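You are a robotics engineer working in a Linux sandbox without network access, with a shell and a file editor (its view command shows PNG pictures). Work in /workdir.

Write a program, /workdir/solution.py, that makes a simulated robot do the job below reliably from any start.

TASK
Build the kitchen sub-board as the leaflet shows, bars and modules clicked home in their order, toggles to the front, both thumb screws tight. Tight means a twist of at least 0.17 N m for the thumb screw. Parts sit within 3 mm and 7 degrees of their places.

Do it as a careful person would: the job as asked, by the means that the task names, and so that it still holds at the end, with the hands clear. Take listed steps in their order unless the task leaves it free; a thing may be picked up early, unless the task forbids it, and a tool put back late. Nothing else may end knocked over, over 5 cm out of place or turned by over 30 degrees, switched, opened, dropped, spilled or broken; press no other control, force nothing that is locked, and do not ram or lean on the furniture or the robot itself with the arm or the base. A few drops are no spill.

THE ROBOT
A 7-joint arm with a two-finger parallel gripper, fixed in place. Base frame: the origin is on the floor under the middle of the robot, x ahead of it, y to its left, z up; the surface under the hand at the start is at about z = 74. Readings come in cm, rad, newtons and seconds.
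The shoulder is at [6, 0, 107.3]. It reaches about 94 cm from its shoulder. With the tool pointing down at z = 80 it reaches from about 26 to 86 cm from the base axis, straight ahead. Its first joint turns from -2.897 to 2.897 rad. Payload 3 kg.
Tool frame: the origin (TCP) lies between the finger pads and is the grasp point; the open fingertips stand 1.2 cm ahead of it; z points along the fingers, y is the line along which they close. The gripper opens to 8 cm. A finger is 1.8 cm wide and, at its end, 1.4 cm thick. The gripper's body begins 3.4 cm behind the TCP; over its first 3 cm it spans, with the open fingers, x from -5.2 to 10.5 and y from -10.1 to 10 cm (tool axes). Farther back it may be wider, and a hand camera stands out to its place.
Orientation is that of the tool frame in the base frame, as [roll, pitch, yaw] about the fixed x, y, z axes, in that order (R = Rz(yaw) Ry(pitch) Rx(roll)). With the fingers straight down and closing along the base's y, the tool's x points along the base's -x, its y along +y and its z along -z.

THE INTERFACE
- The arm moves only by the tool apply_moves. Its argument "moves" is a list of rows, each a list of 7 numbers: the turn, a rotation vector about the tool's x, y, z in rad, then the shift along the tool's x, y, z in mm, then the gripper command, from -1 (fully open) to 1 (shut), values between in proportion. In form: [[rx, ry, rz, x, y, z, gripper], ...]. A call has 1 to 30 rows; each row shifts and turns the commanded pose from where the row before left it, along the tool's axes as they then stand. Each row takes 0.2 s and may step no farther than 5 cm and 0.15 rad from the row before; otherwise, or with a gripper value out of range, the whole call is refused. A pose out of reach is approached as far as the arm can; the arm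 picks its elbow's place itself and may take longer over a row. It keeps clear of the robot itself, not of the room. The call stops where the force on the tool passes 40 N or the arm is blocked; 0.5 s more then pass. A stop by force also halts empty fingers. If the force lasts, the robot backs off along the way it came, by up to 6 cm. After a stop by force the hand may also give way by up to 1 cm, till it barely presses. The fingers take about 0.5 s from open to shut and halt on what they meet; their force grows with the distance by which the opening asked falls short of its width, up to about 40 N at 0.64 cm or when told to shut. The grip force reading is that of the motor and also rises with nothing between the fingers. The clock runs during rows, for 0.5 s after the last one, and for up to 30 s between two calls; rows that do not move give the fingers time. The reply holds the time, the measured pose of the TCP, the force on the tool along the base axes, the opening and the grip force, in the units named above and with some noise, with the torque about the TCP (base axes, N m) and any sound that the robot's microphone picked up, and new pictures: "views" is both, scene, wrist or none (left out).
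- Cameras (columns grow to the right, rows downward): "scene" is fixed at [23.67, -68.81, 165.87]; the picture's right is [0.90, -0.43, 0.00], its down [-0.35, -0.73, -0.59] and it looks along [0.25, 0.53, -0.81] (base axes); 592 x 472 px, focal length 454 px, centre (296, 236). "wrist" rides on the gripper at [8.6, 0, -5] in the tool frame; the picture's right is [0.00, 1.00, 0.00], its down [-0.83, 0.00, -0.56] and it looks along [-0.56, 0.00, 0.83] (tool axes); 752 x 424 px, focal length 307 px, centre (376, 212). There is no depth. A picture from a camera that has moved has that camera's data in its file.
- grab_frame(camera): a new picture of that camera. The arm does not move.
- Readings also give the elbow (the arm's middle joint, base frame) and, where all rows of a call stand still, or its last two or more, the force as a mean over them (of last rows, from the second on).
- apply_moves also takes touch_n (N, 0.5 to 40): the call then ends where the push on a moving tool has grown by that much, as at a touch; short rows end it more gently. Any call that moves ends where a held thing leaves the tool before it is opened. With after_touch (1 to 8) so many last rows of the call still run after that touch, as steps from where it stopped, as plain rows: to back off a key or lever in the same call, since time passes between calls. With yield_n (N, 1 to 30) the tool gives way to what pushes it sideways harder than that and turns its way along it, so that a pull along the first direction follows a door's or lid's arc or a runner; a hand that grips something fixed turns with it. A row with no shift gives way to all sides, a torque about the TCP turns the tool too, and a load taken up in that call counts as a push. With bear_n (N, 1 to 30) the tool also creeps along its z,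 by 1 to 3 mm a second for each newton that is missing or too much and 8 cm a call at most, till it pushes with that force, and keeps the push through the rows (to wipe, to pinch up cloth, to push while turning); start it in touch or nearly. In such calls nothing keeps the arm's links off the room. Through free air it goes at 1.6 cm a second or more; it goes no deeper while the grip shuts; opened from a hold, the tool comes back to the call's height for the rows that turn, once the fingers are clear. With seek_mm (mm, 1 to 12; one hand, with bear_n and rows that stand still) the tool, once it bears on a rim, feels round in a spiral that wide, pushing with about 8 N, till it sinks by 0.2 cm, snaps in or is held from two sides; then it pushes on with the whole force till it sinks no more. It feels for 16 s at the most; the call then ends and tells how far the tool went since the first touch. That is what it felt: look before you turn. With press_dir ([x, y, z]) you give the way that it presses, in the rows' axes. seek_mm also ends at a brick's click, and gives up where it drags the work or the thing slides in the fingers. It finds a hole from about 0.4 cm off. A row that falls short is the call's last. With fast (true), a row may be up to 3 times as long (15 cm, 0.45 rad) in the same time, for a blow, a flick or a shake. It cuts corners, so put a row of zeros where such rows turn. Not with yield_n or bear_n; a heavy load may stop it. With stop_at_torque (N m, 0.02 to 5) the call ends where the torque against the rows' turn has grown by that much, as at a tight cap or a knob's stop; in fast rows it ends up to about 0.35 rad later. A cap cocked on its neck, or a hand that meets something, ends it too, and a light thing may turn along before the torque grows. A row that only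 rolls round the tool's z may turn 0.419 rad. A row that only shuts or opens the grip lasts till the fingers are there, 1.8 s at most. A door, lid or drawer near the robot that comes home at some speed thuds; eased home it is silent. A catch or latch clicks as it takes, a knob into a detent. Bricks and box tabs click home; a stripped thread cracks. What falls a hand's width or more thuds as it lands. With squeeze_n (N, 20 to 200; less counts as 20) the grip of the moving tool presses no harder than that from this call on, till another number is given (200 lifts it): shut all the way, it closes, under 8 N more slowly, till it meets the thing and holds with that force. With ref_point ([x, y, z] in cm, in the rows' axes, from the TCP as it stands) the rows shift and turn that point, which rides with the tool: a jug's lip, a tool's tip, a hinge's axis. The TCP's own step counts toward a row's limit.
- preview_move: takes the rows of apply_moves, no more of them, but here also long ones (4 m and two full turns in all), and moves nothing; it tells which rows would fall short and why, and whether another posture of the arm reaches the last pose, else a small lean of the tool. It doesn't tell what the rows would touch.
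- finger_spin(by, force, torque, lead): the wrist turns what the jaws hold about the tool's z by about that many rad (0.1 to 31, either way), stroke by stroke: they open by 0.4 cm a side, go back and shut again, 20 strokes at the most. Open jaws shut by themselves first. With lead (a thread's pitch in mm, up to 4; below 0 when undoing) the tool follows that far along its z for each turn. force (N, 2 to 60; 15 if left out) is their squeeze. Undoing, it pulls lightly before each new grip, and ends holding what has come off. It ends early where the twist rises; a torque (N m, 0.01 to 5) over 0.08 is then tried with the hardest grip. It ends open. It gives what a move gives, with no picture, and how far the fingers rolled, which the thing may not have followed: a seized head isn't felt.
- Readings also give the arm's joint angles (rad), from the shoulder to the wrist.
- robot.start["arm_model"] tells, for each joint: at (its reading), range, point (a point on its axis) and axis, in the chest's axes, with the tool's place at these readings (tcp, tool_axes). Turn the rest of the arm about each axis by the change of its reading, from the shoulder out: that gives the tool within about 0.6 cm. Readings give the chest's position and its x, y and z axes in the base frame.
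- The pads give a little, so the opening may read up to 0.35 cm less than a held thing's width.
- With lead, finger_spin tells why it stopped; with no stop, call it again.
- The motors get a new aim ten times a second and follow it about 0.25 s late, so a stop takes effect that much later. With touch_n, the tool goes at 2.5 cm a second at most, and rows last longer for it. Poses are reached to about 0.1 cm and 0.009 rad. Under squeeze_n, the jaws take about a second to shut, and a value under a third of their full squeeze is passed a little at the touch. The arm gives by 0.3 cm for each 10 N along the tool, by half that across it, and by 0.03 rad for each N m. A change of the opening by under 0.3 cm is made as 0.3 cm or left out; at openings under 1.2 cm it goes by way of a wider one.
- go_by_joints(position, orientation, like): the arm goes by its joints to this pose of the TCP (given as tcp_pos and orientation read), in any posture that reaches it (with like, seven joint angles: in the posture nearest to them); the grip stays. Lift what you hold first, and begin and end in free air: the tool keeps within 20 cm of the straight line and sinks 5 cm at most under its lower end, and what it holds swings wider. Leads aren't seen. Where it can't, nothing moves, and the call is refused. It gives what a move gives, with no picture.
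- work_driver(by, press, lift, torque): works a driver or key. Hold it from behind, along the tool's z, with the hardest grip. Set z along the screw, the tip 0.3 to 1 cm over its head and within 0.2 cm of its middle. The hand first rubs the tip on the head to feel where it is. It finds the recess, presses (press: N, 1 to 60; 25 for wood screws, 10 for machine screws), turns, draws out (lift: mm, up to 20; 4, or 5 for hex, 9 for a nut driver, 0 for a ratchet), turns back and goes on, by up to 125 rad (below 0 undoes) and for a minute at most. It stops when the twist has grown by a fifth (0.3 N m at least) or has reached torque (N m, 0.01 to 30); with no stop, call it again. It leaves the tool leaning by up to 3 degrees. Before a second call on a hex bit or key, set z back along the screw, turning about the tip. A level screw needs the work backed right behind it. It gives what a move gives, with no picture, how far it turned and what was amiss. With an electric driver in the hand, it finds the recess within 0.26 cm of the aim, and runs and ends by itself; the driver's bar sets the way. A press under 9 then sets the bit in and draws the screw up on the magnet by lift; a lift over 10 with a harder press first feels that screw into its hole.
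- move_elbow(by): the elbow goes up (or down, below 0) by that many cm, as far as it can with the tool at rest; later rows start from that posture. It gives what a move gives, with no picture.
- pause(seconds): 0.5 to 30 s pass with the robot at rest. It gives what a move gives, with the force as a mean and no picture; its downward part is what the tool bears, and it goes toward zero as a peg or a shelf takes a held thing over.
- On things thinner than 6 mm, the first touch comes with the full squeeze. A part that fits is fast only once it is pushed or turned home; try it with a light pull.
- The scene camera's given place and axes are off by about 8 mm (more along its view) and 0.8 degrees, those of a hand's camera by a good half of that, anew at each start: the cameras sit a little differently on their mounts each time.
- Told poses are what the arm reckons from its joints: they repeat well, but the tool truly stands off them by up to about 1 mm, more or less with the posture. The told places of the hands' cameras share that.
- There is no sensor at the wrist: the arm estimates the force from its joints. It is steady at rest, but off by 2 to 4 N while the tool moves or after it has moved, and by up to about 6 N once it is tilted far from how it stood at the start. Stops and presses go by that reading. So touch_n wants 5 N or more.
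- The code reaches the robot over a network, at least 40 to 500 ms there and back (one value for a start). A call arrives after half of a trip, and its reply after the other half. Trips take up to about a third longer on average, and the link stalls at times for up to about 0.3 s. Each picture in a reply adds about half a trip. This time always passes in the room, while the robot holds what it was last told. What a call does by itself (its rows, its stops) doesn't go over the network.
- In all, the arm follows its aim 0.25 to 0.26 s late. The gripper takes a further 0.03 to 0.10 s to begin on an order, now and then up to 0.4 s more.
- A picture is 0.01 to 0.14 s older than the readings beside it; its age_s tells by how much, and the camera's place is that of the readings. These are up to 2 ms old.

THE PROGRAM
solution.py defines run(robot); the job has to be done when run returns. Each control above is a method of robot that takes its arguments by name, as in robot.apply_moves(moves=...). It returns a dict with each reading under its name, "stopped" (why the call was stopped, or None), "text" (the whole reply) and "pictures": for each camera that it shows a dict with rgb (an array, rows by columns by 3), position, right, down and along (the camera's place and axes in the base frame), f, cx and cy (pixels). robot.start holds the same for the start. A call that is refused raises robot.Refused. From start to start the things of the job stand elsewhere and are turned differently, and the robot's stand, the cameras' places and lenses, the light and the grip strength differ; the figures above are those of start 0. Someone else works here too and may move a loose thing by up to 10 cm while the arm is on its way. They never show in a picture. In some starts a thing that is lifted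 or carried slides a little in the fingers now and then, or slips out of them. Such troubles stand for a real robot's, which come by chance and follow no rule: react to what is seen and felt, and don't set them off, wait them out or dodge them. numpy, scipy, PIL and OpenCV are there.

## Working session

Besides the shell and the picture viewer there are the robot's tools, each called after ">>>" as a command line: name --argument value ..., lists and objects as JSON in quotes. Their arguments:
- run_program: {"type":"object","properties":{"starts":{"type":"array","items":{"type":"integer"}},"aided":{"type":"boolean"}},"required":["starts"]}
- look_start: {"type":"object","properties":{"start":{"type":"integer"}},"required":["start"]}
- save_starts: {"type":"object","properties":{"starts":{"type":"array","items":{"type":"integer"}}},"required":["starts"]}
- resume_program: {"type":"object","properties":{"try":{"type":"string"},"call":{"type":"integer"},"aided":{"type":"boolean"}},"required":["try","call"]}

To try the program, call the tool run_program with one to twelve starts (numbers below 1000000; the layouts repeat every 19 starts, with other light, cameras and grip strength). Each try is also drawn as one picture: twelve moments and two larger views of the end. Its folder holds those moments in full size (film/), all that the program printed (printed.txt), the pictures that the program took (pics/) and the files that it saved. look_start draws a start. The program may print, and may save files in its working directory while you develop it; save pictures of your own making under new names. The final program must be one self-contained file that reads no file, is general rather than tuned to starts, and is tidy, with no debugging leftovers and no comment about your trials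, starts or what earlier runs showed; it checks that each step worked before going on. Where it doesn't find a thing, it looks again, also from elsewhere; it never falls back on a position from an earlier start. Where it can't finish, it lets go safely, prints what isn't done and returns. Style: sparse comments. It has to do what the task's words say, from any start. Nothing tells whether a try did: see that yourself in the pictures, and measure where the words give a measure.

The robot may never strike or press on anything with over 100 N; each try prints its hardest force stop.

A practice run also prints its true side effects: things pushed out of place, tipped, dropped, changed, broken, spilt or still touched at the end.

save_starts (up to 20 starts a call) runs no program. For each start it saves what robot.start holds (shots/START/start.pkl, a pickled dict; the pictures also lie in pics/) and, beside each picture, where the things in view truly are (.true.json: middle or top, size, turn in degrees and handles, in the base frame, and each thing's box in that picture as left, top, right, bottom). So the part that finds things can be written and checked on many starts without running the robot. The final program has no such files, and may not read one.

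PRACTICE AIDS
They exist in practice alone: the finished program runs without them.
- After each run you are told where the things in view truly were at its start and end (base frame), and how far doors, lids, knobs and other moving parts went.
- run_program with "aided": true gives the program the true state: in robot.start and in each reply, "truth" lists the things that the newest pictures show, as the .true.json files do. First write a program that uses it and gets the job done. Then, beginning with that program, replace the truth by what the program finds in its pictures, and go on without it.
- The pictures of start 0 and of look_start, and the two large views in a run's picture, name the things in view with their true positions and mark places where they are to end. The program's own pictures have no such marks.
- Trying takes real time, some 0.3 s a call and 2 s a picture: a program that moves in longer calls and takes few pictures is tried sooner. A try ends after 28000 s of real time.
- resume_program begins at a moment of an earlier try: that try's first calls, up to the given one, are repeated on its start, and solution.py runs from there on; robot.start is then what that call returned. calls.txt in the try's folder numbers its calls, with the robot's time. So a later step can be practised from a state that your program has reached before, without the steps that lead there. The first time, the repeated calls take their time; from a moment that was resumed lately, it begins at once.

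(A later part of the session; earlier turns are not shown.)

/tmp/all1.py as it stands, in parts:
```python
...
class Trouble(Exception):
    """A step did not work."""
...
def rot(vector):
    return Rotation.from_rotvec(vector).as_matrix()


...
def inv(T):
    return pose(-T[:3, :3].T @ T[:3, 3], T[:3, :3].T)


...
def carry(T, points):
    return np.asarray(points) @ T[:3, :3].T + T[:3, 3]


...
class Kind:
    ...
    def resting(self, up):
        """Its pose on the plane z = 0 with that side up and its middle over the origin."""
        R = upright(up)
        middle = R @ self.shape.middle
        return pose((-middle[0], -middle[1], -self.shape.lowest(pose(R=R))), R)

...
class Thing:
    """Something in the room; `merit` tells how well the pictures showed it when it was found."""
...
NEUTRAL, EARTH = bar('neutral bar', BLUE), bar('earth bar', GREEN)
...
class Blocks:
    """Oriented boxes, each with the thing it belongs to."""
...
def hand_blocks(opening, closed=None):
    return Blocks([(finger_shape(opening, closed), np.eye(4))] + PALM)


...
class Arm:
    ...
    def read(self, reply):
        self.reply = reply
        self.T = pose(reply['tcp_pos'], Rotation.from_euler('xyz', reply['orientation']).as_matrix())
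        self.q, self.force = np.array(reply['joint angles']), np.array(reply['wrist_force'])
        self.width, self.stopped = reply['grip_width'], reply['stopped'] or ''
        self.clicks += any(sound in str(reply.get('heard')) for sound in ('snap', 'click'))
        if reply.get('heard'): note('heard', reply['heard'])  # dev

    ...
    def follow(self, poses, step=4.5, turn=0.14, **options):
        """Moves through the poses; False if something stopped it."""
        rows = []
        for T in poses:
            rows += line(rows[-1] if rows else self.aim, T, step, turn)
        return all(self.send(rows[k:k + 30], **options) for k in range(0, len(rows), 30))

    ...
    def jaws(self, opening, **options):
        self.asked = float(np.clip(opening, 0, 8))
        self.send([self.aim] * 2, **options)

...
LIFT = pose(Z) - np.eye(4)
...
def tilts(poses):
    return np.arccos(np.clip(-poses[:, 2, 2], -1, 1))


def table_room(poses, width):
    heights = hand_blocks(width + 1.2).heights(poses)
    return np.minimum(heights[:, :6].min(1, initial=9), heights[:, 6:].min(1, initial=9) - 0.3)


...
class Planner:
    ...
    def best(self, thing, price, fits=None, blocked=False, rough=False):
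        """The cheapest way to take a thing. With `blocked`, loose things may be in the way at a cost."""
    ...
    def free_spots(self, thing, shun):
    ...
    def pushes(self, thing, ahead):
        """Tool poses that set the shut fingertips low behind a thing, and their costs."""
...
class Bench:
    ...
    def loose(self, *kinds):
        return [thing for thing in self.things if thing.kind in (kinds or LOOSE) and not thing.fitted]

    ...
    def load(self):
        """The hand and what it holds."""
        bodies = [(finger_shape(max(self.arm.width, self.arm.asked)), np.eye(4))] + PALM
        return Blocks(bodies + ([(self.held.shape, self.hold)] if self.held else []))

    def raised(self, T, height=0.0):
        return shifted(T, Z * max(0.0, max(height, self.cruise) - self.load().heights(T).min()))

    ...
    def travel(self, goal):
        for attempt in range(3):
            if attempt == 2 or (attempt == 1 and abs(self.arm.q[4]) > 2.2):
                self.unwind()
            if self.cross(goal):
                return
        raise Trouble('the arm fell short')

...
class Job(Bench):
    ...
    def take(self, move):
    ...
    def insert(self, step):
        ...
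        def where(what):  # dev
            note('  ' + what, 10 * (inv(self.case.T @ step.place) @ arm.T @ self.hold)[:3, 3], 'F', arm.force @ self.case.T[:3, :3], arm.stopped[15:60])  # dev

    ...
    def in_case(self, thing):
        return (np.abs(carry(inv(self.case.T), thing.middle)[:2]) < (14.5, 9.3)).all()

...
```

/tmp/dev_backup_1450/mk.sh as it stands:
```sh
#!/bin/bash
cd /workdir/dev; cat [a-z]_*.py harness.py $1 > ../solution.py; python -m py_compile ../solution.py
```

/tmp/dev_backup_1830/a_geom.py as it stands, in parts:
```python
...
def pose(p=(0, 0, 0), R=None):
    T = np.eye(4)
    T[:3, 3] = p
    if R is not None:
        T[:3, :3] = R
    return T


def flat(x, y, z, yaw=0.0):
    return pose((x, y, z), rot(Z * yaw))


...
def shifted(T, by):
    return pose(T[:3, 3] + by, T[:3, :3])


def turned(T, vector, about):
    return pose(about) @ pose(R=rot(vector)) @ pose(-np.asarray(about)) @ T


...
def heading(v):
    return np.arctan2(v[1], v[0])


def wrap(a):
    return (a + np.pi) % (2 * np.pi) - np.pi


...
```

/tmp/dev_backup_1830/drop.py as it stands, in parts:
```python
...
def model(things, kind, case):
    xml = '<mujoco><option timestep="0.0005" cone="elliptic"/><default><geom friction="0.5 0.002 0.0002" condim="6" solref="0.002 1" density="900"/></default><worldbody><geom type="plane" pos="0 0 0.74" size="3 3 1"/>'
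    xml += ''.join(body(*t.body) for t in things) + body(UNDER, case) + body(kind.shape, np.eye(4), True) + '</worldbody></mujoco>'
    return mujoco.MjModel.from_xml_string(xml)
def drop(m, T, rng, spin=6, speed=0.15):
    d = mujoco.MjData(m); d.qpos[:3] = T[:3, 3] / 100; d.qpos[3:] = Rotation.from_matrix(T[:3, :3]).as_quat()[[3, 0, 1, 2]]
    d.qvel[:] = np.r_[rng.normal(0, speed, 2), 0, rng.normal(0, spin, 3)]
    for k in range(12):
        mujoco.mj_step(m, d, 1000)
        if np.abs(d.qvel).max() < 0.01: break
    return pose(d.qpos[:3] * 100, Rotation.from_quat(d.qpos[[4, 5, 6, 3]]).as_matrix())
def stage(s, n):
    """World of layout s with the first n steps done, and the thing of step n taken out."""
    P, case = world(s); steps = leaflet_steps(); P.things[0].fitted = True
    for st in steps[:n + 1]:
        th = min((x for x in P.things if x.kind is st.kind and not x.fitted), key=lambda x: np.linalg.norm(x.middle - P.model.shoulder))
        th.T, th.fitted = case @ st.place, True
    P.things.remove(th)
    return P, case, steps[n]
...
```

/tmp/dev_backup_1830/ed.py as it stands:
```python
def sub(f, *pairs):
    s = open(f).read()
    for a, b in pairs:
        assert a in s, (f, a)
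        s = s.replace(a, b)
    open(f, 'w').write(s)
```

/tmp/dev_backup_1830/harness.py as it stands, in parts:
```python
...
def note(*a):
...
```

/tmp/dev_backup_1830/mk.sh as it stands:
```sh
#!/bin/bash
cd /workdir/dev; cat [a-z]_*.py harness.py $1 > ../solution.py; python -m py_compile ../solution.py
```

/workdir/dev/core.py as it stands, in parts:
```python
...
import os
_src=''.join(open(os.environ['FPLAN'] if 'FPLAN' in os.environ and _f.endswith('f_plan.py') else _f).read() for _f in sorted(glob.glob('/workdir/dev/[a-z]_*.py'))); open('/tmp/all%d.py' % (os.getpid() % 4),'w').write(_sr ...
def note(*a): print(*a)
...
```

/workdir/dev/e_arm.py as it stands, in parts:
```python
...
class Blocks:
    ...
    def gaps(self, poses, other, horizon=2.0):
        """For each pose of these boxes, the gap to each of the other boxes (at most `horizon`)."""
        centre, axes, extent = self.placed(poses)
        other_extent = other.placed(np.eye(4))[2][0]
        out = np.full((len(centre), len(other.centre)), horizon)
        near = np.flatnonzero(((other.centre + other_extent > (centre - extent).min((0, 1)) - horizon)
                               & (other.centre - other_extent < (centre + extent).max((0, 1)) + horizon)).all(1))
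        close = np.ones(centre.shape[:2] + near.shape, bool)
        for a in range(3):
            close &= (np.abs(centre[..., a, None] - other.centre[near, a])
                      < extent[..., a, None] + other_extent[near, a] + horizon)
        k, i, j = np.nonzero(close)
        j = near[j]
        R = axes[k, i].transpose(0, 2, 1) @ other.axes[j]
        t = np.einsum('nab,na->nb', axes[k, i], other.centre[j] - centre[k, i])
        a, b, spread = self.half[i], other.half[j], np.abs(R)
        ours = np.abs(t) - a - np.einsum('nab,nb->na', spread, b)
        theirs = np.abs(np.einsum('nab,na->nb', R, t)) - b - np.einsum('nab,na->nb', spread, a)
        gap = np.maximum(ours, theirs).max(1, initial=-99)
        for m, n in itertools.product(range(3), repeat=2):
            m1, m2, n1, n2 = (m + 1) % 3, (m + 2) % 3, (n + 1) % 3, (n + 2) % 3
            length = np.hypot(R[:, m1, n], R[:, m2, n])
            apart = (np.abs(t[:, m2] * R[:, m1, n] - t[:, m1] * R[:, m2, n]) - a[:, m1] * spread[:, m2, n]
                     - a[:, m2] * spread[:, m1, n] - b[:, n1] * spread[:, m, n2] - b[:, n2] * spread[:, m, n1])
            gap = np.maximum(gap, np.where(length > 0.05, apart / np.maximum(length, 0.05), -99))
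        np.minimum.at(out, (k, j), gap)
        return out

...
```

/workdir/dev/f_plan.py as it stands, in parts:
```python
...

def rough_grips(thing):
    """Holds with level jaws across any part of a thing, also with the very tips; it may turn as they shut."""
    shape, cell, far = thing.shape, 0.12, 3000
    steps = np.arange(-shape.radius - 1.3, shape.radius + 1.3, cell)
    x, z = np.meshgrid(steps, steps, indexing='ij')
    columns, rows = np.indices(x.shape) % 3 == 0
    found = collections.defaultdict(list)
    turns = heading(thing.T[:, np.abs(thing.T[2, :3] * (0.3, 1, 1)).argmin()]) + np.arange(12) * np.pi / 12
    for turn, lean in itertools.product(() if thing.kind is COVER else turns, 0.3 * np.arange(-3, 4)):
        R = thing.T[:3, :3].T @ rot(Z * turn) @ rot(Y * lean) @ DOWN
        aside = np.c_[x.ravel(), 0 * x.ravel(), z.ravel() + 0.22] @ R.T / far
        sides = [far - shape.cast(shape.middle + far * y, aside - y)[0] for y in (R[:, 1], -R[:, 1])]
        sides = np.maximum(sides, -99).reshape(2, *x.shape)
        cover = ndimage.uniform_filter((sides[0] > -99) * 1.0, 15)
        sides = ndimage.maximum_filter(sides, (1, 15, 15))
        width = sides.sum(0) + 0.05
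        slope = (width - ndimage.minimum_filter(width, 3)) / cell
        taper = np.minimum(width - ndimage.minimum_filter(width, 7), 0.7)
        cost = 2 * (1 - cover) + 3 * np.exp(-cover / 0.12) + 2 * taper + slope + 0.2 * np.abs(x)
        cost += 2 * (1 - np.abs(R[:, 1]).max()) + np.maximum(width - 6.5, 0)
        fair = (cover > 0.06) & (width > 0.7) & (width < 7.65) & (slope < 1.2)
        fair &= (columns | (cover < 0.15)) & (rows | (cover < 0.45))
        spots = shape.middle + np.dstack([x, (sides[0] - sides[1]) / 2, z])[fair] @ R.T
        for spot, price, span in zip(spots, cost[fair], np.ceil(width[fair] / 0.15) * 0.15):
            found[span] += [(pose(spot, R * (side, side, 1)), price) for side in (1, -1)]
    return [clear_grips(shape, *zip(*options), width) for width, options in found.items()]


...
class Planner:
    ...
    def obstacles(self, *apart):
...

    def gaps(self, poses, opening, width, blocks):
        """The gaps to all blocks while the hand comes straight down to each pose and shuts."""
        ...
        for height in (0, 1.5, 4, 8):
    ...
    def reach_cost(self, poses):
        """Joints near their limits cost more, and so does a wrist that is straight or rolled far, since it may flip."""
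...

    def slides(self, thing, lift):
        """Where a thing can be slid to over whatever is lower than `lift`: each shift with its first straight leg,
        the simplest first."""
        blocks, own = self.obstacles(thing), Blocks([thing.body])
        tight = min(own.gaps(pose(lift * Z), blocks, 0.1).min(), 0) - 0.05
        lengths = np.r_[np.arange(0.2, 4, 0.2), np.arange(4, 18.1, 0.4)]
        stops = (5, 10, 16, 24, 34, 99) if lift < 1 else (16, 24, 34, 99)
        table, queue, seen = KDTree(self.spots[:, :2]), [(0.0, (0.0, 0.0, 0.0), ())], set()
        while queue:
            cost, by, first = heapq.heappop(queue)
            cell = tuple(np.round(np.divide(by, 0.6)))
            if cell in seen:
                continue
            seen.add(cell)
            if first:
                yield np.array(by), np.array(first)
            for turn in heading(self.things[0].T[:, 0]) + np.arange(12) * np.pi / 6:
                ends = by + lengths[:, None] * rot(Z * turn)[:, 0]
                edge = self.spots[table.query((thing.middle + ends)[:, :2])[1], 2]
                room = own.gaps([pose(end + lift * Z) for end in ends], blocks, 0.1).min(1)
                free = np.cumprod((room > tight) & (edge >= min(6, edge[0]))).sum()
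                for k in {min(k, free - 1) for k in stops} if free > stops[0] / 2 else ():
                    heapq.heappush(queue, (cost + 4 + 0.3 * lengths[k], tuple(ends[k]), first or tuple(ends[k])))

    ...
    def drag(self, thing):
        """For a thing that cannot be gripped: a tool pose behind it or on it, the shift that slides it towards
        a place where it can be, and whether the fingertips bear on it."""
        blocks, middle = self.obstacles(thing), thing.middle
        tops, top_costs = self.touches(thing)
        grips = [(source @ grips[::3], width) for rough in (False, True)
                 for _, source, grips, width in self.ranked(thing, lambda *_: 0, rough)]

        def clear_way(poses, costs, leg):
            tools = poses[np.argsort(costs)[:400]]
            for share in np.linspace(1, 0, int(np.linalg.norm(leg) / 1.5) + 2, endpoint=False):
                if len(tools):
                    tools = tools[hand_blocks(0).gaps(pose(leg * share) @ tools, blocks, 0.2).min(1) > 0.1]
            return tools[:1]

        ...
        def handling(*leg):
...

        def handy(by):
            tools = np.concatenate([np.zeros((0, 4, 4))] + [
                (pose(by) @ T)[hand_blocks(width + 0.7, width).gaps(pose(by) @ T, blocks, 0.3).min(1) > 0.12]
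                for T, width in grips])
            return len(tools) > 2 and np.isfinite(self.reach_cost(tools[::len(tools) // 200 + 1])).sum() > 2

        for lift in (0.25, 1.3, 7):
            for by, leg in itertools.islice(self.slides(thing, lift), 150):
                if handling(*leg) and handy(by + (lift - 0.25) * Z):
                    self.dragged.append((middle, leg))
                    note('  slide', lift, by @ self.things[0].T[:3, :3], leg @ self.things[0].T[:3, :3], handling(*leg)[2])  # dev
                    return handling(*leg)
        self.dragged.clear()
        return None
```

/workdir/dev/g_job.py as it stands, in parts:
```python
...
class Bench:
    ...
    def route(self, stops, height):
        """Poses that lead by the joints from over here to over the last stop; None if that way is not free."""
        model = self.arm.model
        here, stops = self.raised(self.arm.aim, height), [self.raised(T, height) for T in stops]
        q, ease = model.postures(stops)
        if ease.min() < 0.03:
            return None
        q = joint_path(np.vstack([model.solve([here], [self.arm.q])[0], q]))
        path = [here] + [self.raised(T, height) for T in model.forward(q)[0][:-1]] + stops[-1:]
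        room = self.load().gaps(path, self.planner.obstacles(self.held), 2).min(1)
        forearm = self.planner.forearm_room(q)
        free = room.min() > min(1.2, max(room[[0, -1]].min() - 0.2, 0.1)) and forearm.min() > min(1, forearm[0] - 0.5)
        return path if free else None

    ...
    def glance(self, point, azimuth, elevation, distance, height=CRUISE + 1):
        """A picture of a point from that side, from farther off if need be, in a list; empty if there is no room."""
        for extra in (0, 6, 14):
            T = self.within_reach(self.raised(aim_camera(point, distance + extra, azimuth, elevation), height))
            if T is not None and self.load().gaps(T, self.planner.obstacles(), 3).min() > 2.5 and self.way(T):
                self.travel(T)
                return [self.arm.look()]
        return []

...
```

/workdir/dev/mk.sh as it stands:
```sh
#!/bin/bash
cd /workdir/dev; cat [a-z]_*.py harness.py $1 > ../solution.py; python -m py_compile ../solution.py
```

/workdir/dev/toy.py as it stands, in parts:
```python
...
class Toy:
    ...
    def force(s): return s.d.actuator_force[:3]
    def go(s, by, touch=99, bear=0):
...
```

```bash
cd /workdir/dev; grep -n "def wrap" -A2 a_geom.py; python - <<'E'
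from ed import sub
sub('f_plan.py', ('''    def slides(self, thing, lift):
        """Where a thing can be slid to over whatever is lower than `lift`: each shift with its first straight leg,
        the simplest first."""
        blocks, own = self.obstacles(thing), Blocks([thing.body])
''','''    def slides(self, thing, T, lift):
        """Where a thing can be slid to from `T`, over whatever is lower than `lift`: each shift with its first
        straight leg, the simplest first."""
        blocks, own = self.obstacles(thing), Blocks([(thing.shape, T)])
'''), ('''        grips = [(source @ grips[::3], width) for rough in (False, True)
''','''        grips = [(source @ grips[::len(grips) // 60 + 1], width) for rough in (False, True)
'''), ('''        def handy(by):
            tools = np.concatenate([np.zeros((0, 4, 4))] + [
                (pose(by) @ T)[hand_blocks(width + 0.7, width).gaps(pose(by) @ T, blocks, 0.3).min(1) > 0.12]
                for T, width in grips])
            return len(tools) > 2 and np.isfinite(self.reach_cost(tools[::len(tools) // 200 + 1])).sum() > 2

        for lift in (0.25, 1.3, 7):
            for by, leg in itertools.islice(self.slides(thing, lift), 150):
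                if handling(*leg) and handy(by + (lift - 0.25) * Z):
''','''        def handy(change):
            tools = np.concatenate([np.zeros((0, 4, 4))] + [
                (change @ T)[hand_blocks(min(width + 0.7, 8), width).gaps(change @ T, blocks, 0.3).min(1) > 0.12]
                for T, width in grips])
            return len(tools) > 1 and np.isfinite(self.reach_cost(tools[::len(tools) // 200 + 1])).sum() > 1

        # A thing that is slid against a wall of the case turns square to it.
        skew = wrap(4 * (heading(self.things[0].T[:, 0]) - level_heading(thing.T))) / 4
        for lift, turn in [(0.25, 0)] + [(0.25, skew)] * (0.02 < abs(skew) < 0.35) + [(1.3, 0), (7, 0)]:
            square = turned(np.eye(4), Z * turn, middle)
            for by, leg in itertools.islice(self.slides(thing, square @ thing.T, lift), 150):
                if handling(*leg) and handy(shifted(square, by + (lift - 0.25) * Z)):
'''), ("note('  slide', lift, by", "note('  slide', lift, turn, by"),
('''    turns = heading(thing.T[:, np.abs(thing.T[2, :3] * (0.3, 1, 1)).argmin()]) + np.arange(12) * np.pi / 12
''','''    turns = level_heading(thing.T) + np.arange(12) * np.pi / 12
'''), ('''def rough_grips(thing):''','''def level_heading(T):
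    return heading(T[:, np.abs(T[2, :3] * (0.3, 1, 1)).argmin()])


def rough_grips(thing):'''))
s=open('f_plan.py').read()
s=s.replace("[(0.25, skew)] * (0.02 < abs(skew) < 0.35)","[(0.25, skew)] * bool(0.02 < abs(skew) < 0.35)")
open('f_plan.py','w').write(s)
E
cat > mkflat.py <<'E'
from drop import *
rng = np.random.default_rng(5); out = []
for n in (1012, 807, 1159):
    s, L = pickle.load(open('/tmp/flat%d.pkl' % n, 'rb')); P, case, st = stage(s, 4); out.append((s, 4, drop(model(P.things, NEUTRAL, case), shifted(case @ L, 0.15 * Z), rng, 0, 0)))
while len(out) < 24:
    s = int(rng.integers(19)); P, case, st = stage(s, 4); m = model(P.things, NEUTRAL, case)
    T = case @ flat(rng.uniform(-7.5, 9), rng.uniform(-6.6, -4.8), 2.2, rng.normal(0, 0.12) + np.pi * rng.integers(2)) @ NEUTRAL.resting(Y)
    if Blocks([(NEUTRAL.shape, T)]).gaps(np.eye(4), P.obstacles()).min() < 0: continue
    out.append((s, 4, drop(m, T, rng, 0.5, 0.02)))
pickle.dump(out, open('/tmp/drops4.pkl', 'wb'))
E
export OMP_NUM_THREADS=1 OPENBLAS_NUM_THREADS=1; python mkflat.py; (timeout 560 python t31.py 4 0 2 > /tmp/a.txt 2>&1 &  timeout 560 python t31.py 4 1 2 > /tmp/b.txt 2>&1; wait); cat /tmp/a.txt /tmp/b.txt
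```

```text
84:def wrap(a):
85-    return (a + np.pi) % (2 * np.pi) - np.pi
86-
0 neutr [ 2.8 -6.2  2.3] y t0 R:ok GOOD 8s
  slide 0.25 0 [-0.  -0.8  0. ] [-0.  -0.8  0. ] True
2 neutr [ 1.4 -5.6  2.3] -y t0 D0.9/1.4 R:ok GOOD 15s
4 neutr [ 6.8 -6.2  2.3] y t0 R:ok GOOD 9s
  slide 0.25 0 [ 0.   0.6 -0. ] [ 0.   0.6 -0. ] True
6 neutr [-2.1 -5.3  2.3] y t0 D0.5/1.2 R:ok GOOD 20s
8 neutr [ 0.2 -6.2  2.3] y t0 R:ok GOOD 8s
  slide 0.25 0 [-2.24 -0.6  -0.  ] [-1.04 -0.6  -0.  ] True
  slide 0.25 0.1293330212442294 [ 2.07 -0.5   0.  ] [ 0.87 -0.5  -0.  ] True
10 neutr [-4.9 -5.3  2.3] y t0 D1.5/1.8 D1.1/1.6 R:ok GOOD 63s
  slide 0.25 0.17259580464907698 [ 0.   0.8 -0. ] [ 0.   0.8 -0. ] True
12 neutr [ 0.7 -5.5  2.3] y t0 D0.7/1.4 R:ok GOOD 39s
  slide 0.25 0 [-6.24 -0.6  -0.  ] [-1.04 -0.6  -0.  ] True
  slide 0.25 0 [-4.44  0.6  -0.  ] [-1.04  0.6  -0.  ] True
  slide 0.25 0.1086013145460123 [-0. -1.  0.] [-0. -1.  0.] True
14 neutr [-1.  -5.5  2.3] y t0 D1.7/1.8 D1.8/1.8 D1.0/1.6 R:ok GOOD 63s
16 neutr [ 3.8 -5.2  2.4] y t6 R:ok GOOD 7s
  slide 0.25 0 [-0.3   0.52  0.  ] [-0.3   0.52  0.  ] True
18 neutr [ 2.4 -5.4  2.3] y t0 D0.7/1.2 R:ok GOOD 19s
  slide 0.25 0 [6. 0. 0.] [6. 0. 0.] False
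  slide 0.25 0 [ 0.87 -0.5   0.  ] [ 0.87 -0.5   0.  ] True
  slide 0.25 0 [-1.2 -0.  -0. ] [-1.2 -0.  -0. ] True
20 neutr [ 0.8 -5.6  2.3] y t0 P5.1/6.5 D1.4/1.6 D1.7/1.8 R:ok GOOD 40s
  slide 0.25 0 [10.44 -0.6  -0.01] [ 1.04 -0.6  -0.  ] True
  slide 0.25 0 [ 2.72 -0.3  -0.  ] [ 2.2  0.  -0. ] False
22 neutr [-3.5 -5.4  2.3] y t0 D1.7/1.8 P1.3/2.7 R:ok GOOD 58s
  slide 0.25 0 [13.7  -0.52  0.01] [3.4 0.  0. ] True
  slide 0.25 0 [10.   -0.6   0.01] [-0.  -0.6  0. ] True
1 neutr [-6.9 -5.4  2.3] -y t0 D3.9/4.0 D1.0/1.2 R:ok GOOD 61s
  slide 0.25 0 [ 0.4  -0.69  0.  ] [ 0.4  -0.69  0.  ] True
3 neutr [-1.  -5.8  2.3] y t0 D0.9/1.4 R:ok GOOD 19s
  slide 0.25 0.10917437762296833 [ 0.   1.2 -0. ] [ 0.   1.2 -0. ] True
5 neutr [-4.2 -6.1  2.3] y t0 D1.3/1.8 R:ok GOOD 45s
  slide 0.25 0 [-0.  -1.6  0. ] [-0.  -1.6  0. ] True
7 neutr [-1.6 -4.9  2.3] y t0 D1.7/2.2 R:ok GOOD 24s
  slide 0.25 0 [-0.3   0.52 -0.  ] [-0.3   0.52 -0.  ] True
9 neutr [-1.2 -5.2  2.3] y t0 D0.5/1.2 R:ok GOOD 16s
  slide 0.25 0 [ 0.   1.6 -0. ] [ 0.   1.6 -0. ] True
11 neutr [ 6.1 -6.4  2.3] y t0 D1.6/2.2 R:ok GOOD 21s
  slide 0.25 -0.032405602914506115 [6. 0. 0.] [6. 0. 0.] False
13 neutr [-1.8 -4.9  2.3] y t5 P5.3/6.5 R:ok GOOD 32s
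  slide 0.25 0 [ 6.    1.4  -0.01] [ 6.   -0.   -0.01] False
  slide 0.25 0 [ 0.   1.8 -0. ] [ 0.   1.8 -0. ] True
15 neutr [-3.9 -6.1  2.3] y t0 P5.1/6.5 D1.6/2.4 R:ok GOOD 44s
  slide 0.25 0 [-0.6  -1.04  0.  ] [-0.6  -1.04  0.  ] True
17 neutr [ 0.7 -5.3  2.3] y t0 D1.6/1.8 R:ok GOOD 16s
  slide 0.25 0 [-0.  -0.6  0. ] [-0.  -0.6  0. ] True
19 neutr [-2.7 -5.8  2.3] y t0 D0.7/1.2 R:ok GOOD 14s
21 neutr [-1.4 -6.3  2.3] y t0 R:ok GOOD 8s
  slide 0.25 0 [ 6.36 -0.2   0.  ] [2.2 0.  0. ] False
  slide 0.25 0 [ 0.69 -0.4   0.  ] [ 0.69 -0.4   0.  ] True
23 neutr [ 0.4 -6.   2.3] y t0 P1.4/2.7 D1.1/1.4 R:ok GOOD 44s
```

```bash
cd /workdir/dev; cat > /tmp/u3.py <<'E'
import sys; sys.path.insert(0,'/workdir/dev')
from toy import *
s, n, T = pickle.load(open('/tmp/drops4.pkl', 'rb'))[20]
P, case, st = stage(s, n); th = Thing(NEUTRAL, T); P.things.append(th)
poses, costs = P.pushes(th, case[:3, 0]); k = costs.argmin(); print(len(poses), costs[k], inv(case) @ poses[k], carry(inv(case), th.middle), hand_blocks(0).gaps(poses[k], Blocks([th.body])))
rng = np.random.default_rng(0)
t = Toy(P, th, case, poses[k], 0, rng, 0.8); print(t.go(-Z * 4, 8))
for _ in range(6):
    print(t.go(case[:3, 0], 15), t.d.qpos[7:10] * 100 @ case[:3, :3], carry(inv(case) @ t.T, th.shape.middle), t.force())
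E
OMP_NUM_THREADS=1 python /tmp/u3.py
```

```text
58 0.2754168069835927 [[ 1.   -0.    0.   -5.4 ]
 [ 0.   -1.   -0.   -5.64]
 [ 0.    0.   -1.    3.6 ]
 [ 0.    0.    0.    1.  ]] [ 0.81 -5.64  2.29] [[1.28 1.41]]
True
True [0.97 0.   0.  ] [ 0.81 -5.64  2.29] [ 1.68 -1.68 -0.  ]
True [1.96 0.   0.  ] [ 1.5  -5.66  2.29] [ 1.75 -1.75 -0.05]
True [2.96 0.   0.  ] [ 2.5  -5.7   2.29] [ 1.75 -1.75 -0.04]
True [3.96 0.   0.  ] [ 3.5  -5.73  2.29] [ 1.75 -1.75 -0.03]
True [4.96 0.   0.  ] [ 4.5  -5.76  2.29] [ 1.75 -1.75 -0.04]
True [5.96 0.   0.  ] [ 5.5  -5.81  2.29] [ 1.76 -1.76 -0.05]
```

```bash
cd /workdir/dev; grep -n "\.gaps(" [a-z]_*.py | grep -E ", [0-9]\)" ; grep -n "np.full(" [a-z]_*.py; python - <<'E'
from ed import sub
sub('e_arm.py', ("out = np.full((len(centre), len(other.centre)), horizon)", "out = np.full((len(centre), len(other.centre)), horizon, float)"))
sub('g_job.py', ("room = self.load().gaps(path, self.planner.obstacles(self.held), 2).min(1)", "room = self.load().gaps(path, self.planner.obstacles(self.held), 4).min(1)"),
("free = room.min() > min(1.2, max(room[[0, -1]].min() - 0.2, 0.1)) and", "free = room.min() > np.clip(0.6 * room[[0, -1]].min(), 0.1, 1.9) and"),
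("self.planner.obstacles(), 3).min() > 2.5", "self.planner.obstacles(), 3).min() > 2.9"))
E
OMP_NUM_THREADS=1 python /tmp/u3.py | head -5; grep -B6 -A3 "no free way" /workdir/runs/033_start*/log.txt | cut -c1-200;  for f in /workdir/runs/033_start*/log.txt; do grep -B14 -A6 "upside down" $f | sed -E 's/ +/ /g; s/\[ /[/g; s/ \]/]/g' | grep -E "add|==|upside|touch|seek|press|tip" | cut -c1-130; echo; done
```

```text
f_plan.py:171:        return np.all([hand.gaps(poses + height * LIFT, own, 0.3).min(1) > 0.1 for height in heights], 0)
f_plan.py:356:        tight = min(own.gaps(pose(lift * Z), blocks, 0.1).min(), 0) - 0.05
f_plan.py:387:            poses[:, :3, 3] += np.outer(hand.gaps(poses, own, 2).min(1) - 0.3, ahead)
f_plan.py:418:                (change @ T)[hand_blocks(min(width + 0.7, 8), width).gaps(change @ T, blocks, 0.3).min(1) > 0.12]
g_job.py:59:        room = self.load().gaps(path, self.planner.obstacles(self.held), 2).min(1)
g_job.py:98:            room = self.load().gaps(path, self.planner.obstacles(self.held), 6).min(1)
g_job.py:126:            if T is not None and self.load().gaps(T, self.planner.obstacles(), 3).min() > 2.5 and self.way(T):
a_geom.py:115:        found = np.full(len(points), -1)
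a_geom.py:127:        depth, colour = np.full(len(rays), np.inf), np.full(len(rays), -1)
c_view.py:85:        colour, owner = np.full(len(uv), WOOD), np.full(len(uv), -1)
d_find.py:214:        step = robust_fit(misses, np.full(len(points), 20), (0.1,) * 3, scale, step)
e_arm.py:28:        out = np.full((len(centre), len(other.centre)), horizon)
f_plan.py:91:    cost = np.full(len(poses), np.inf)
f_plan.py:270:        points = np.c_[spots, np.full(len(spots), TABLE)]
58 0.2754168069835927 [[ 1.   -0.    0.   -4.42]
 [ 0.   -1.   -0.   -5.64]
 [ 0.    0.   -1.    3.6 ]
 [ 0.    0.    0.    1.  ]] [ 0.81 -5.64  2.29] [[0.3  0.43]]
True
/workdir/runs/033_start74/log.txt-457   in hand 0.46 0.46 [-0.18  0.15 -0.29] [-0.02  1.38  0.03]
/workdir/runs/033_start74/log.txt-460   down [-0.3  -0.24  0.63] [-0.6  0.7 -0.1] True [53.22  6.32 74.  ] [0. 0. 1.]
/workdir/runs/033_start74/log.txt-462 == neutral bar final [-2.68  0.    3.14] 0.82 [0.] [53.22  6.32 75.18] t=1082
/workdir/runs/033_start74/log.txt-465   relook 0.54/0.60 [-0.08 -0.66  0.  ] 0.00
/workdir/runs/033_start74/log.txt-469   second 0.51 [-0.01  0.02  0.14] 0.08
/workdir/runs/033_start74/log.txt-470   width 0.82 16.80 off [-0.25  0.31  0.04] [-0.02  0.11  0.37]
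/workdir/runs/033_start74/log.txt:471 TROUBLE there is no free way [53.26  3.59 79.17] t=1103
/workdir/runs/033_start74/log.txt-476 TROUBLE DROPPED neutral bar [37.01 42.43 87.5 ] t=1118
/workdir/runs/033_start74/log.txt-488 anyhow neutral bar [0.66 0.48 0.31 0.29] [1]
/workdir/runs/033_start74/log.txt-488 add neutral bar 0.66 [40.72 42.79 77.04] [-0.05 -0.42 -0.91]
267 touch [0.02 0.2 24.52] F [-0.1 -0.1 0.6] 7: the force on the tool changed by as much a
268 seek [-1.34 -0.04 23.28] F [-0.9 -0.3 -1.5] 2: it sank and bears again, or is held from t
275 touch [0.33 0.19 24.41] F [-0.1 0.6 1.3] 7: the force on the tool changed by as much a
276 seek [-1.17 -0.38 3.51] F [-0.7 0.2 1.9] 2: it sank and bears again, or is held from t
277 press [-1.44 0.36 3.12] F [0.3 -5.4 15.6] 
285 tip 15 [0.07 -0.57 4.04] [-3.4 -0.2 15.7]
287 TROUBLE the grommet is upside down [66.64 10.48 85.55] t=710
301 == grommet aside [1.4 0. -0.47] 0.98 [30.04] [66.67 10.52 77.36] t=742
675 touch [0.08 0.42 25.12] F [1.3 0.3 0.] 7: the force on the tool changed by as much a
676 seek [-9.77 2.8 24.81] F [3.1 -5.7 9.1] 
680 touch [0.25 -0.03 24.85] F [-0.2 0.8 0.5] 6: the force on the tool changed by as much a
681 seek [0.46 -0.14 4.15] F [-0. 0.8 1.3] 2: it sank and bears again, or is held from t
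682 press [0.66 0.49 3.85] F [-0.21 -3.6 14.7] 
691 tip 15 [-0.15 0.96 4.28] [-4.5 -1.1 14.8]
693 TROUBLE the grommet is upside down [66.61 -0.51 85.51] t=1673
706 == grommet aside [1.17 0. 0.17] 0.98 [35.04] [66.67 -0.49 77.35] t=1699


311 == grommet final [0. 0. 1.66] 0.98 [0.] [58.48 1.4 75.23] t=916
328 touch [0.24 0.38 3.59] F [0.07 0.35 0.4] 21: the force on the tool changed by as much 
329 press [0.24 0.54 3.49] F [0.34 -7.14 16.5] 
337 tip 15 [0.12 -0.12 4.58] [-3.7 -4.8 16.3]
339 TROUBLE the grommet is upside down [46.68 47.54 85.57] t=980
352 == grommet aside [1.4 0. -0.26] 0.98 [30.03] [46.77 47.58 77.37] t=1007
450 == grommet final [0. 0. 1.66] 0.98 [0.] [-0.93 67.56 75.23] t=1224
473 touch [-0.1 0.11 3.57] F [0.42 -1.27 1.5] 21: the force on the tool changed by as much 
474 press [-0.07 0.25 3.27] F [0.62 -7.28 15.7] 
487 tip 15 [0.32 0.13 4.26] [-3.6 -3.8 14.6]
489 TROUBLE the grommet is upside down [46.75 47.55 85.56] t=1307
502 == grommet aside [1.4 0. -0.47] 0.98 [30.03] [46.76 47.57 77.35] t=1334

292 == grommet final [0. 0. 1.66] 0.98 [0.] [68.5 -2.16 75.23] t=716
316 touch [0.46 -0.29 24.12] F [-1.06 -0.63 0.7] 6: the force on the tool changed by as much a
317 seek [1.51 -0.27 3.32] F [0.35 0.35 0.8] 2: it sank and bears again, or is held from t
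318 press [1.58 0.38 3.12] F [-0.29 -5.22 14.2] 
326 tip 15 [0.53 0.72 4.42] [-5.5 -3.1 15.4]
328 TROUBLE the grommet is upside down [50.98 36.33 85.63] t=784
341 == grommet aside [1.17 0. 0.17] 0.98 [34.97] [50.98 36.19 77.36] t=808
```

```bash
cd /workdir/dev; cat > x10.py <<'E'
class Job(Job):
    """Lays the bars flat into the front channel again and again, and ends after the bars."""
    def __init__(self, robot):
        super().__init__(robot)
        self.rng = np.random.default_rng(int(robot.start['pictures']['wrist']['rgb'].sum()))
        self.left, self.tries = {NEUTRAL: 2, EARTH: 2}, 0
        self.steps = self.steps[:6]
    def advance(self, step):
        arm, rng = self.arm, self.rng
        for th in self.loose(step.kind) if self.left.get(step.kind) else ():
            if not self.in_case(th) and abs(th.T[2, 1]) > 0.95:
                move = self.planner.best(th, lambda g, w: np.where(tilts(th.T @ g) < 0.1, np.abs(g[:, 0, 3]), np.inf) + np.where(np.abs(g[:, 1, 2]) > 0.99, 0, np.inf))
                if move:
                    self.take(move); step.moves = 0; self.left[step.kind] -= 1
                    R = flat(0, 0, 0, rng.normal(0, 0.07) + np.pi * rng.integers(2))
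                    opts = [self.case.T @ pose((rng.uniform(-6.5, 8.5), rng.uniform(-6.0, -5.2), 4.3)) @ R @ NEUTRAL.resting(s * Y) @ inv(self.hold) for s in (1, -1)]
                    T = min(opts, key=lambda T: tilts(T[None])[0])
                    self.travel(self.raised(T)); arm.follow([T], step=1, touch_n=8); arm.least = 0.0; arm.jaws(arm.width + 1.2)
                    raise Trouble('DROPPED in channel')
        return super().advance(step)
    def insert(self, step):
        if self.left.get(step.kind) and self.tries < 9:
            self.tries += 1; step.moves = 0; arm = self.arm
            p = self.planner.free_spots(self.held, None)[0][0]
            opts = np.array([flat(*p, t) @ pose(R=rot(X * s)) @ inv(self.hold) for t in np.arange(8) * np.pi / 4 for s in (0.8, -0.8)])
            T = opts[self.planner.reach_cost(opts + 4 * LIFT).argmin()]; T = shifted(T, Z * (0.6 - table_room(T[None], 2)[0]))
            self.travel(self.raised(T)); arm.follow([T], step=1); arm.least = 0.0; arm.jaws(arm.width + 1.5)
            raise Trouble('DROPPED on table')
        super().insert(step)
E
./mk.sh x10.py
```

```text
(no output)
```

>>> run_program --starts '[71,73,2,9]'

```text
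start 71: the program ran to its end; ended at 2307 s after 710 calls; force stops 11, the hardest at 48 N; side effects: board grommet0 is still touched; board grommet3 is still touched; picture: runs/042_start71/film.png
truly, at the start (base frame, cm): cable grommet middle [43.1, -6.3, 75.2], turned 27.0 degrees; cable grommet middle [45.3, -37.9, 75.2], turned -93.0 degrees; cable grommet middle [39.0, -18.6, 75.2], turned -18.0 degrees; cable grommet middle [39.4, -11.4, 75.2], turned 96.0 degrees; board cover middle [65.1, -35.6, 75.9], turned -96.0 degrees; ten amp breaker middle [74.9, 21.1, 77.7], turned -57.0 degrees; twenty amp breaker middle [65.1, 25.3, 77.7], turned -73.0 degrees; sixteen amp breaker middle [75.9, 28.4, 77.7], turned -120.0 degrees; thirty-two amp breaker middle [77.2, 37.5, 77.7], turned -123.0 degrees; blank module middle [65.0, 37.7, 74.9], turned -107.0 degrees; sixteen amp breaker middle [78.7, 47.8, 77.7], turned -62.0 degrees; twenty amp breaker middle [50.4, 24.8, 77.7], turned -81.0 degrees; main switch module middle [51.4, 32.1, 75.8], turned -95.0 degrees; safety switch module middle [54.1, 40.6, 77.7], turned -92.0 degrees; surge arrester carrier middle [63.9, 56.9, 74.9], turned -104.0 degrees; surge cartridge middle [52.1, 48.3, 74.9], turned 0.0 degrees
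truly, at the end (base frame, cm): cable grommet middle [50.4, 10.5, 77.2], turned 92.0 degrees; cable grommet middle [66.7, -0.5, 76.9], turned 90.0 degrees; cable grommet middle [66.7, 10.4, 76.9], turned -90.0 degrees; cable grommet middle [50.4, -0.5, 77.2], turned 88.0 degrees; board cover middle [65.1, -35.6, 75.9], turned -96.0 degrees; ten amp breaker middle [74.9, 21.1, 77.7], turned -57.0 degrees; twenty amp breaker middle [65.1, 25.3, 77.7], turned -73.0 degrees; sixteen amp breaker middle [75.9, 28.4, 77.7], turned -120.0 degrees; thirty-two amp breaker middle [77.2, 37.5, 77.7], turned -123.0 degrees; blank module middle [65.0, 37.7, 74.9], turned -107.0 degrees; sixteen amp breaker middle [78.7, 47.8, 77.7], turned -62.0 degrees; twenty amp breaker middle [50.4, 24.8, 77.7], turned -81.0 degrees; main switch module middle [51.4, 32.1, 75.8], turned -95.0 degrees; safety switch module middle [54.1, 40.6, 77.7], turned -92.0 degrees; surge arrester carrier middle [63.9, 56.9, 74.9], turned -104.0 degrees; surge cartridge middle [52.1, 48.3, 74.9], turned 0.0 degrees
Looking again (neutral bar): DROPPED on table.
Looking again (neutral bar): DROPPED in channel.
Looking again (neutral bar): the arm was stopped on its way.
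Looking again (neutral bar): the neutral bar cannot be taken.
Looking again (neutral bar): the arm was stopped on its way.
Looking again (neutral bar): the arm was stopped on its way.
Stopped: the arm was stopped on its way.
Not done: neutral bar, earth bar.
710 real 1525s cpu 719s 666 MB

start 73: the program ran to its end; ended at 1721 s after 617 calls; force stops 3, the hardest at 40 N; side effects: none; picture: runs/042_start73/film.png
truly, at the start (base frame, cm): cable grommet middle [39.5, 23.3, 75.2], turned -107.0 degrees; cable grommet middle [64.6, 43.2, 75.2], turned -2.0 degrees; cable grommet middle [58.0, 21.0, 75.2], turned 42.0 degrees; cable grommet middle [62.6, 4.2, 75.2], turned 41.0 degrees; board cover middle [83.8, 24.7, 75.9], turned 42.0 degrees; ten amp breaker middle [34.8, 54.6, 77.7], turned -33.0 degrees; twenty amp breaker middle [36.4, 64.5, 77.7], turned -39.0 degrees; sixteen amp breaker middle [28.0, 62.0, 77.7], turned -42.0 degrees; thirty-two amp breaker middle [33.7, 75.8, 77.7], turned -28.0 degrees; blank module middle [25.9, 77.1, 77.3], turned -14.0 degrees; sixteen amp breaker middle [18.2, 78.2, 77.7], turned -43.0 degrees; twenty amp breaker middle [24.8, 42.0, 77.7], turned -35.0 degrees; main switch module middle [24.1, 51.9, 77.7], turned -41.0 degrees; safety switch module middle [14.1, 62.8, 75.8], turned -110.0 degrees; surge arrester carrier middle [43.7, 61.6, 74.9], turned -59.0 degrees; surge cartridge middle [31.4, 31.5, 74.9], turned 21.0 degrees
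truly, at the end (base frame, cm): cable grommet middle [54.4, 39.9, 77.2], turned 51.0 degrees; cable grommet middle [43.0, 28.2, 76.9], turned -45.0 degrees; cable grommet middle [35.3, 36.0, 76.9], turned 135.0 degrees; cable grommet middle [46.8, 47.5, 76.9], turned 135.0 degrees; board cover middle [83.8, 24.7, 75.9], turned 42.0 degrees; ten amp breaker middle [34.8, 54.6, 77.7], turned -33.0 degrees; twenty amp breaker middle [36.4, 64.5, 77.7], turned -39.0 degrees; sixteen amp breaker middle [28.0, 62.0, 77.7], turned -42.0 degrees; thirty-two amp breaker middle [33.7, 75.8, 77.7], turned -28.0 degrees; sixteen amp breaker middle [18.2, 78.2, 77.7], turned -43.0 degrees; twenty amp breaker middle [24.8, 42.0, 77.7], turned -35.0 degrees; main switch module middle [24.1, 51.9, 77.7], turned -41.0 degrees; safety switch module middle [14.1, 62.8, 75.8], turned -110.0 degrees; surge arrester carrier middle [43.7, 61.6, 74.9], turned -59.0 degrees; surge cartridge middle [31.4, 31.5, 74.9], turned 21.0 degrees; neutral bar middle [45.1, 45.9, 76.8], turned -45.0 degrees
Looking again (neutral bar): DROPPED on table.
Looking again (neutral bar): it slipped out of the fingers.
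Looking again (neutral bar): DROPPED in channel.
Looking again (earth bar): the earth bar is not between the fingers.
Looking again (earth bar): DROPPED in channel.
Looking again (earth bar): DROPPED in channel.
Looking again (earth bar): it slipped out of the fingers.
The sub-board is built.
617 real 1028s cpu 333s 655 MB

start 2: the program ran to its end; ended at 1674 s after 646 calls; force stops 3, the hardest at 44 N; side effects: none; picture: runs/042_start2/film.png
truly, at the start (base frame, cm): cable grommet middle [70.4, 12.6, 75.2], turned -171.0 degrees; cable grommet middle [75.1, 0.0, 75.2], turned 165.0 degrees; cable grommet middle [33.8, 33.5, 75.2], turned 17.0 degrees; cable grommet middle [63.3, 48.0, 75.2], turned -13.0 degrees; board cover middle [82.4, 28.1, 75.9], turned 45.0 degrees; ten amp breaker middle [41.1, 59.9, 77.7], turned -44.0 degrees; twenty amp breaker middle [36.4, 62.4, 77.7], turned -46.0 degrees; sixteen amp breaker middle [34.2, 66.2, 77.7], turned -56.0 degrees; thirty-two amp breaker middle [32.7, 72.8, 77.7], turned -26.0 degrees; blank module middle [26.5, 77.1, 77.3], turned -45.0 degrees; sixteen amp breaker middle [20.2, 76.3, 77.7], turned -37.0 degrees; twenty amp breaker middle [32.9, 52.2, 77.7], turned -37.0 degrees; main switch module middle [21.0, 57.0, 77.7], turned -45.0 degrees; safety switch module middle [18.1, 64.8, 77.7], turned -64.0 degrees; surge arrester carrier middle [8.7, 74.9, 74.9], turned 99.0 degrees; surge cartridge middle [25.9, 45.3, 74.9], turned -165.0 degrees
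truly, at the end (base frame, cm): cable grommet middle [50.3, 51.1, 76.9], turned -45.0 degrees; cable grommet middle [58.1, 43.3, 76.9], turned -45.0 degrees; cable grommet middle [38.7, 39.5, 76.9], turned 135.0 degrees; cable grommet middle [46.5, 31.7, 76.9], turned 135.0 degrees; board cover middle [82.4, 28.1, 75.9], turned 45.0 degrees; ten amp breaker middle [41.1, 59.9, 77.7], turned -44.0 degrees; twenty amp breaker middle [36.4, 62.4, 77.7], turned -46.0 degrees; sixteen amp breaker middle [34.2, 66.2, 77.7], turned -56.0 degrees; thirty-two amp breaker middle [32.7, 72.8, 77.7], turned -26.0 degrees; blank module middle [26.5, 77.1, 77.3], turned -45.0 degrees; sixteen amp breaker middle [20.2, 76.3, 77.7], turned -37.0 degrees; twenty amp breaker middle [32.9, 52.2, 77.7], turned -37.0 degrees; main switch module middle [21.0, 57.0, 77.7], turned -45.0 degrees; safety switch module middle [18.1, 64.8, 77.7], turned -64.0 degrees; surge arrester carrier middle [8.7, 74.9, 74.9], turned 99.0 degrees; surge cartridge middle [25.9, 45.3, 74.9], turned -165.0 degrees
Looking again (neutral bar): DROPPED on table.
Looking again (neutral bar): DROPPED on table.
Looking again (neutral bar): DROPPED in channel.
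Looking again (neutral bar): DROPPED in channel.
Looking again (neutral bar): the arm was stopped on its way.
Looking again (neutral bar): the arm was stopped on its way.
Looking again (earth bar): DROPPED on table.
Looking again (earth bar): DROPPED in channel.
Looking again (earth bar): DROPPED in channel.
The sub-board is built.
646 real 959s cpu 266s 666 MB

start 9: the program ran to its end; ended at 6107 s after 1779 calls; force stops 11, the hardest at 40 N; side effects: none; picture: runs/042_start9/film.png
truly, at the start (base frame, cm): cable grommet middle [40.4, 29.0, 75.2], turned -139.0 degrees; cable grommet middle [55.3, 14.3, 75.2], turned 125.0 degrees; cable grommet middle [62.1, 13.9, 75.2], turned -78.0 degrees; cable grommet middle [65.1, 35.4, 75.2], turned 50.0 degrees; board cover middle [82.3, 28.0, 75.9], turned -38.0 degrees; ten amp breaker middle [44.0, 65.0, 77.7], turned -37.0 degrees; twenty amp breaker middle [39.5, 66.7, 77.7], turned -49.0 degrees; sixteen amp breaker middle [37.6, 70.4, 77.7], turned -40.0 degrees; thirty-two amp breaker middle [33.3, 73.9, 77.7], turned -48.0 degrees; blank module middle [31.7, 79.6, 77.3], turned -41.0 degrees; sixteen amp breaker middle [29.2, 83.9, 77.7], turned -32.0 degrees; twenty amp breaker middle [35.5, 54.4, 77.7], turned -51.0 degrees; main switch module middle [31.6, 60.5, 77.7], turned -48.0 degrees; safety switch module middle [22.7, 66.5, 77.7], turned -16.0 degrees; surge arrester carrier middle [31.4, 43.5, 74.9], turned -111.0 degrees; surge cartridge middle [12.8, 80.5, 74.9], turned 32.0 degrees
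truly, at the end (base frame, cm): cable grommet middle [42.3, 43.0, 76.9], turned -45.0 degrees; cable grommet middle [50.1, 35.2, 76.9], turned -46.0 degrees; cable grommet middle [53.8, 54.6, 76.9], turned 135.0 degrees; cable grommet middle [60.9, 46.5, 76.8], turned -43.0 degrees; board cover middle [80.9, 10.1, 75.9], turned 0.0 degrees; ten amp breaker middle [44.0, 65.0, 77.7], turned -37.0 degrees; twenty amp breaker middle [39.5, 66.7, 77.7], turned -49.0 degrees; sixteen amp breaker middle [37.6, 70.4, 77.7], turned -40.0 degrees; thirty-two amp breaker middle [33.3, 73.9, 77.7], turned -48.0 degrees; blank module middle [31.7, 79.6, 77.3], turned -41.0 degrees; sixteen amp breaker middle [29.2, 83.9, 77.7], turned -32.0 degrees; twenty amp breaker middle [35.5, 54.4, 77.7], turned -51.0 degrees; main switch module middle [31.6, 60.5, 77.7], turned -48.0 degrees; safety switch module middle [22.7, 66.5, 77.7], turned -16.0 degrees; surge arrester carrier middle [31.4, 43.5, 74.9], turned -111.0 degrees; surge cartridge middle [12.8, 80.5, 74.9], turned 32.0 degrees
Looking again (grommet): it slipped out of the fingers.
Looking again (grommet): the grommet is upside down.
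Looking again (grommet): it slipped out of the fingers.
Looking again (grommet): the grommet does not go in.
Looking again (neutral bar): DROPPED on table.
Looking again (neutral bar): DROPPED in channel.
Looking again (neutral bar): the neutral bar cannot be taken.
Looking again (neutral bar): the neutral bar cannot be taken.
Looking again (neutral bar): DROPPED in channel.
Looking again (earth bar): DROPPED in channel.
Looking again (earth bar): the arm was stopped on its way.
Looking again (earth bar): the arm was stopped on its way.
Looking again (earth bar): the earth bar cannot be taken.
Looking again (earth bar): DROPPED in channel.
The sub-board is built.
1779 real 3773s cpu 1837s 666 MB
```

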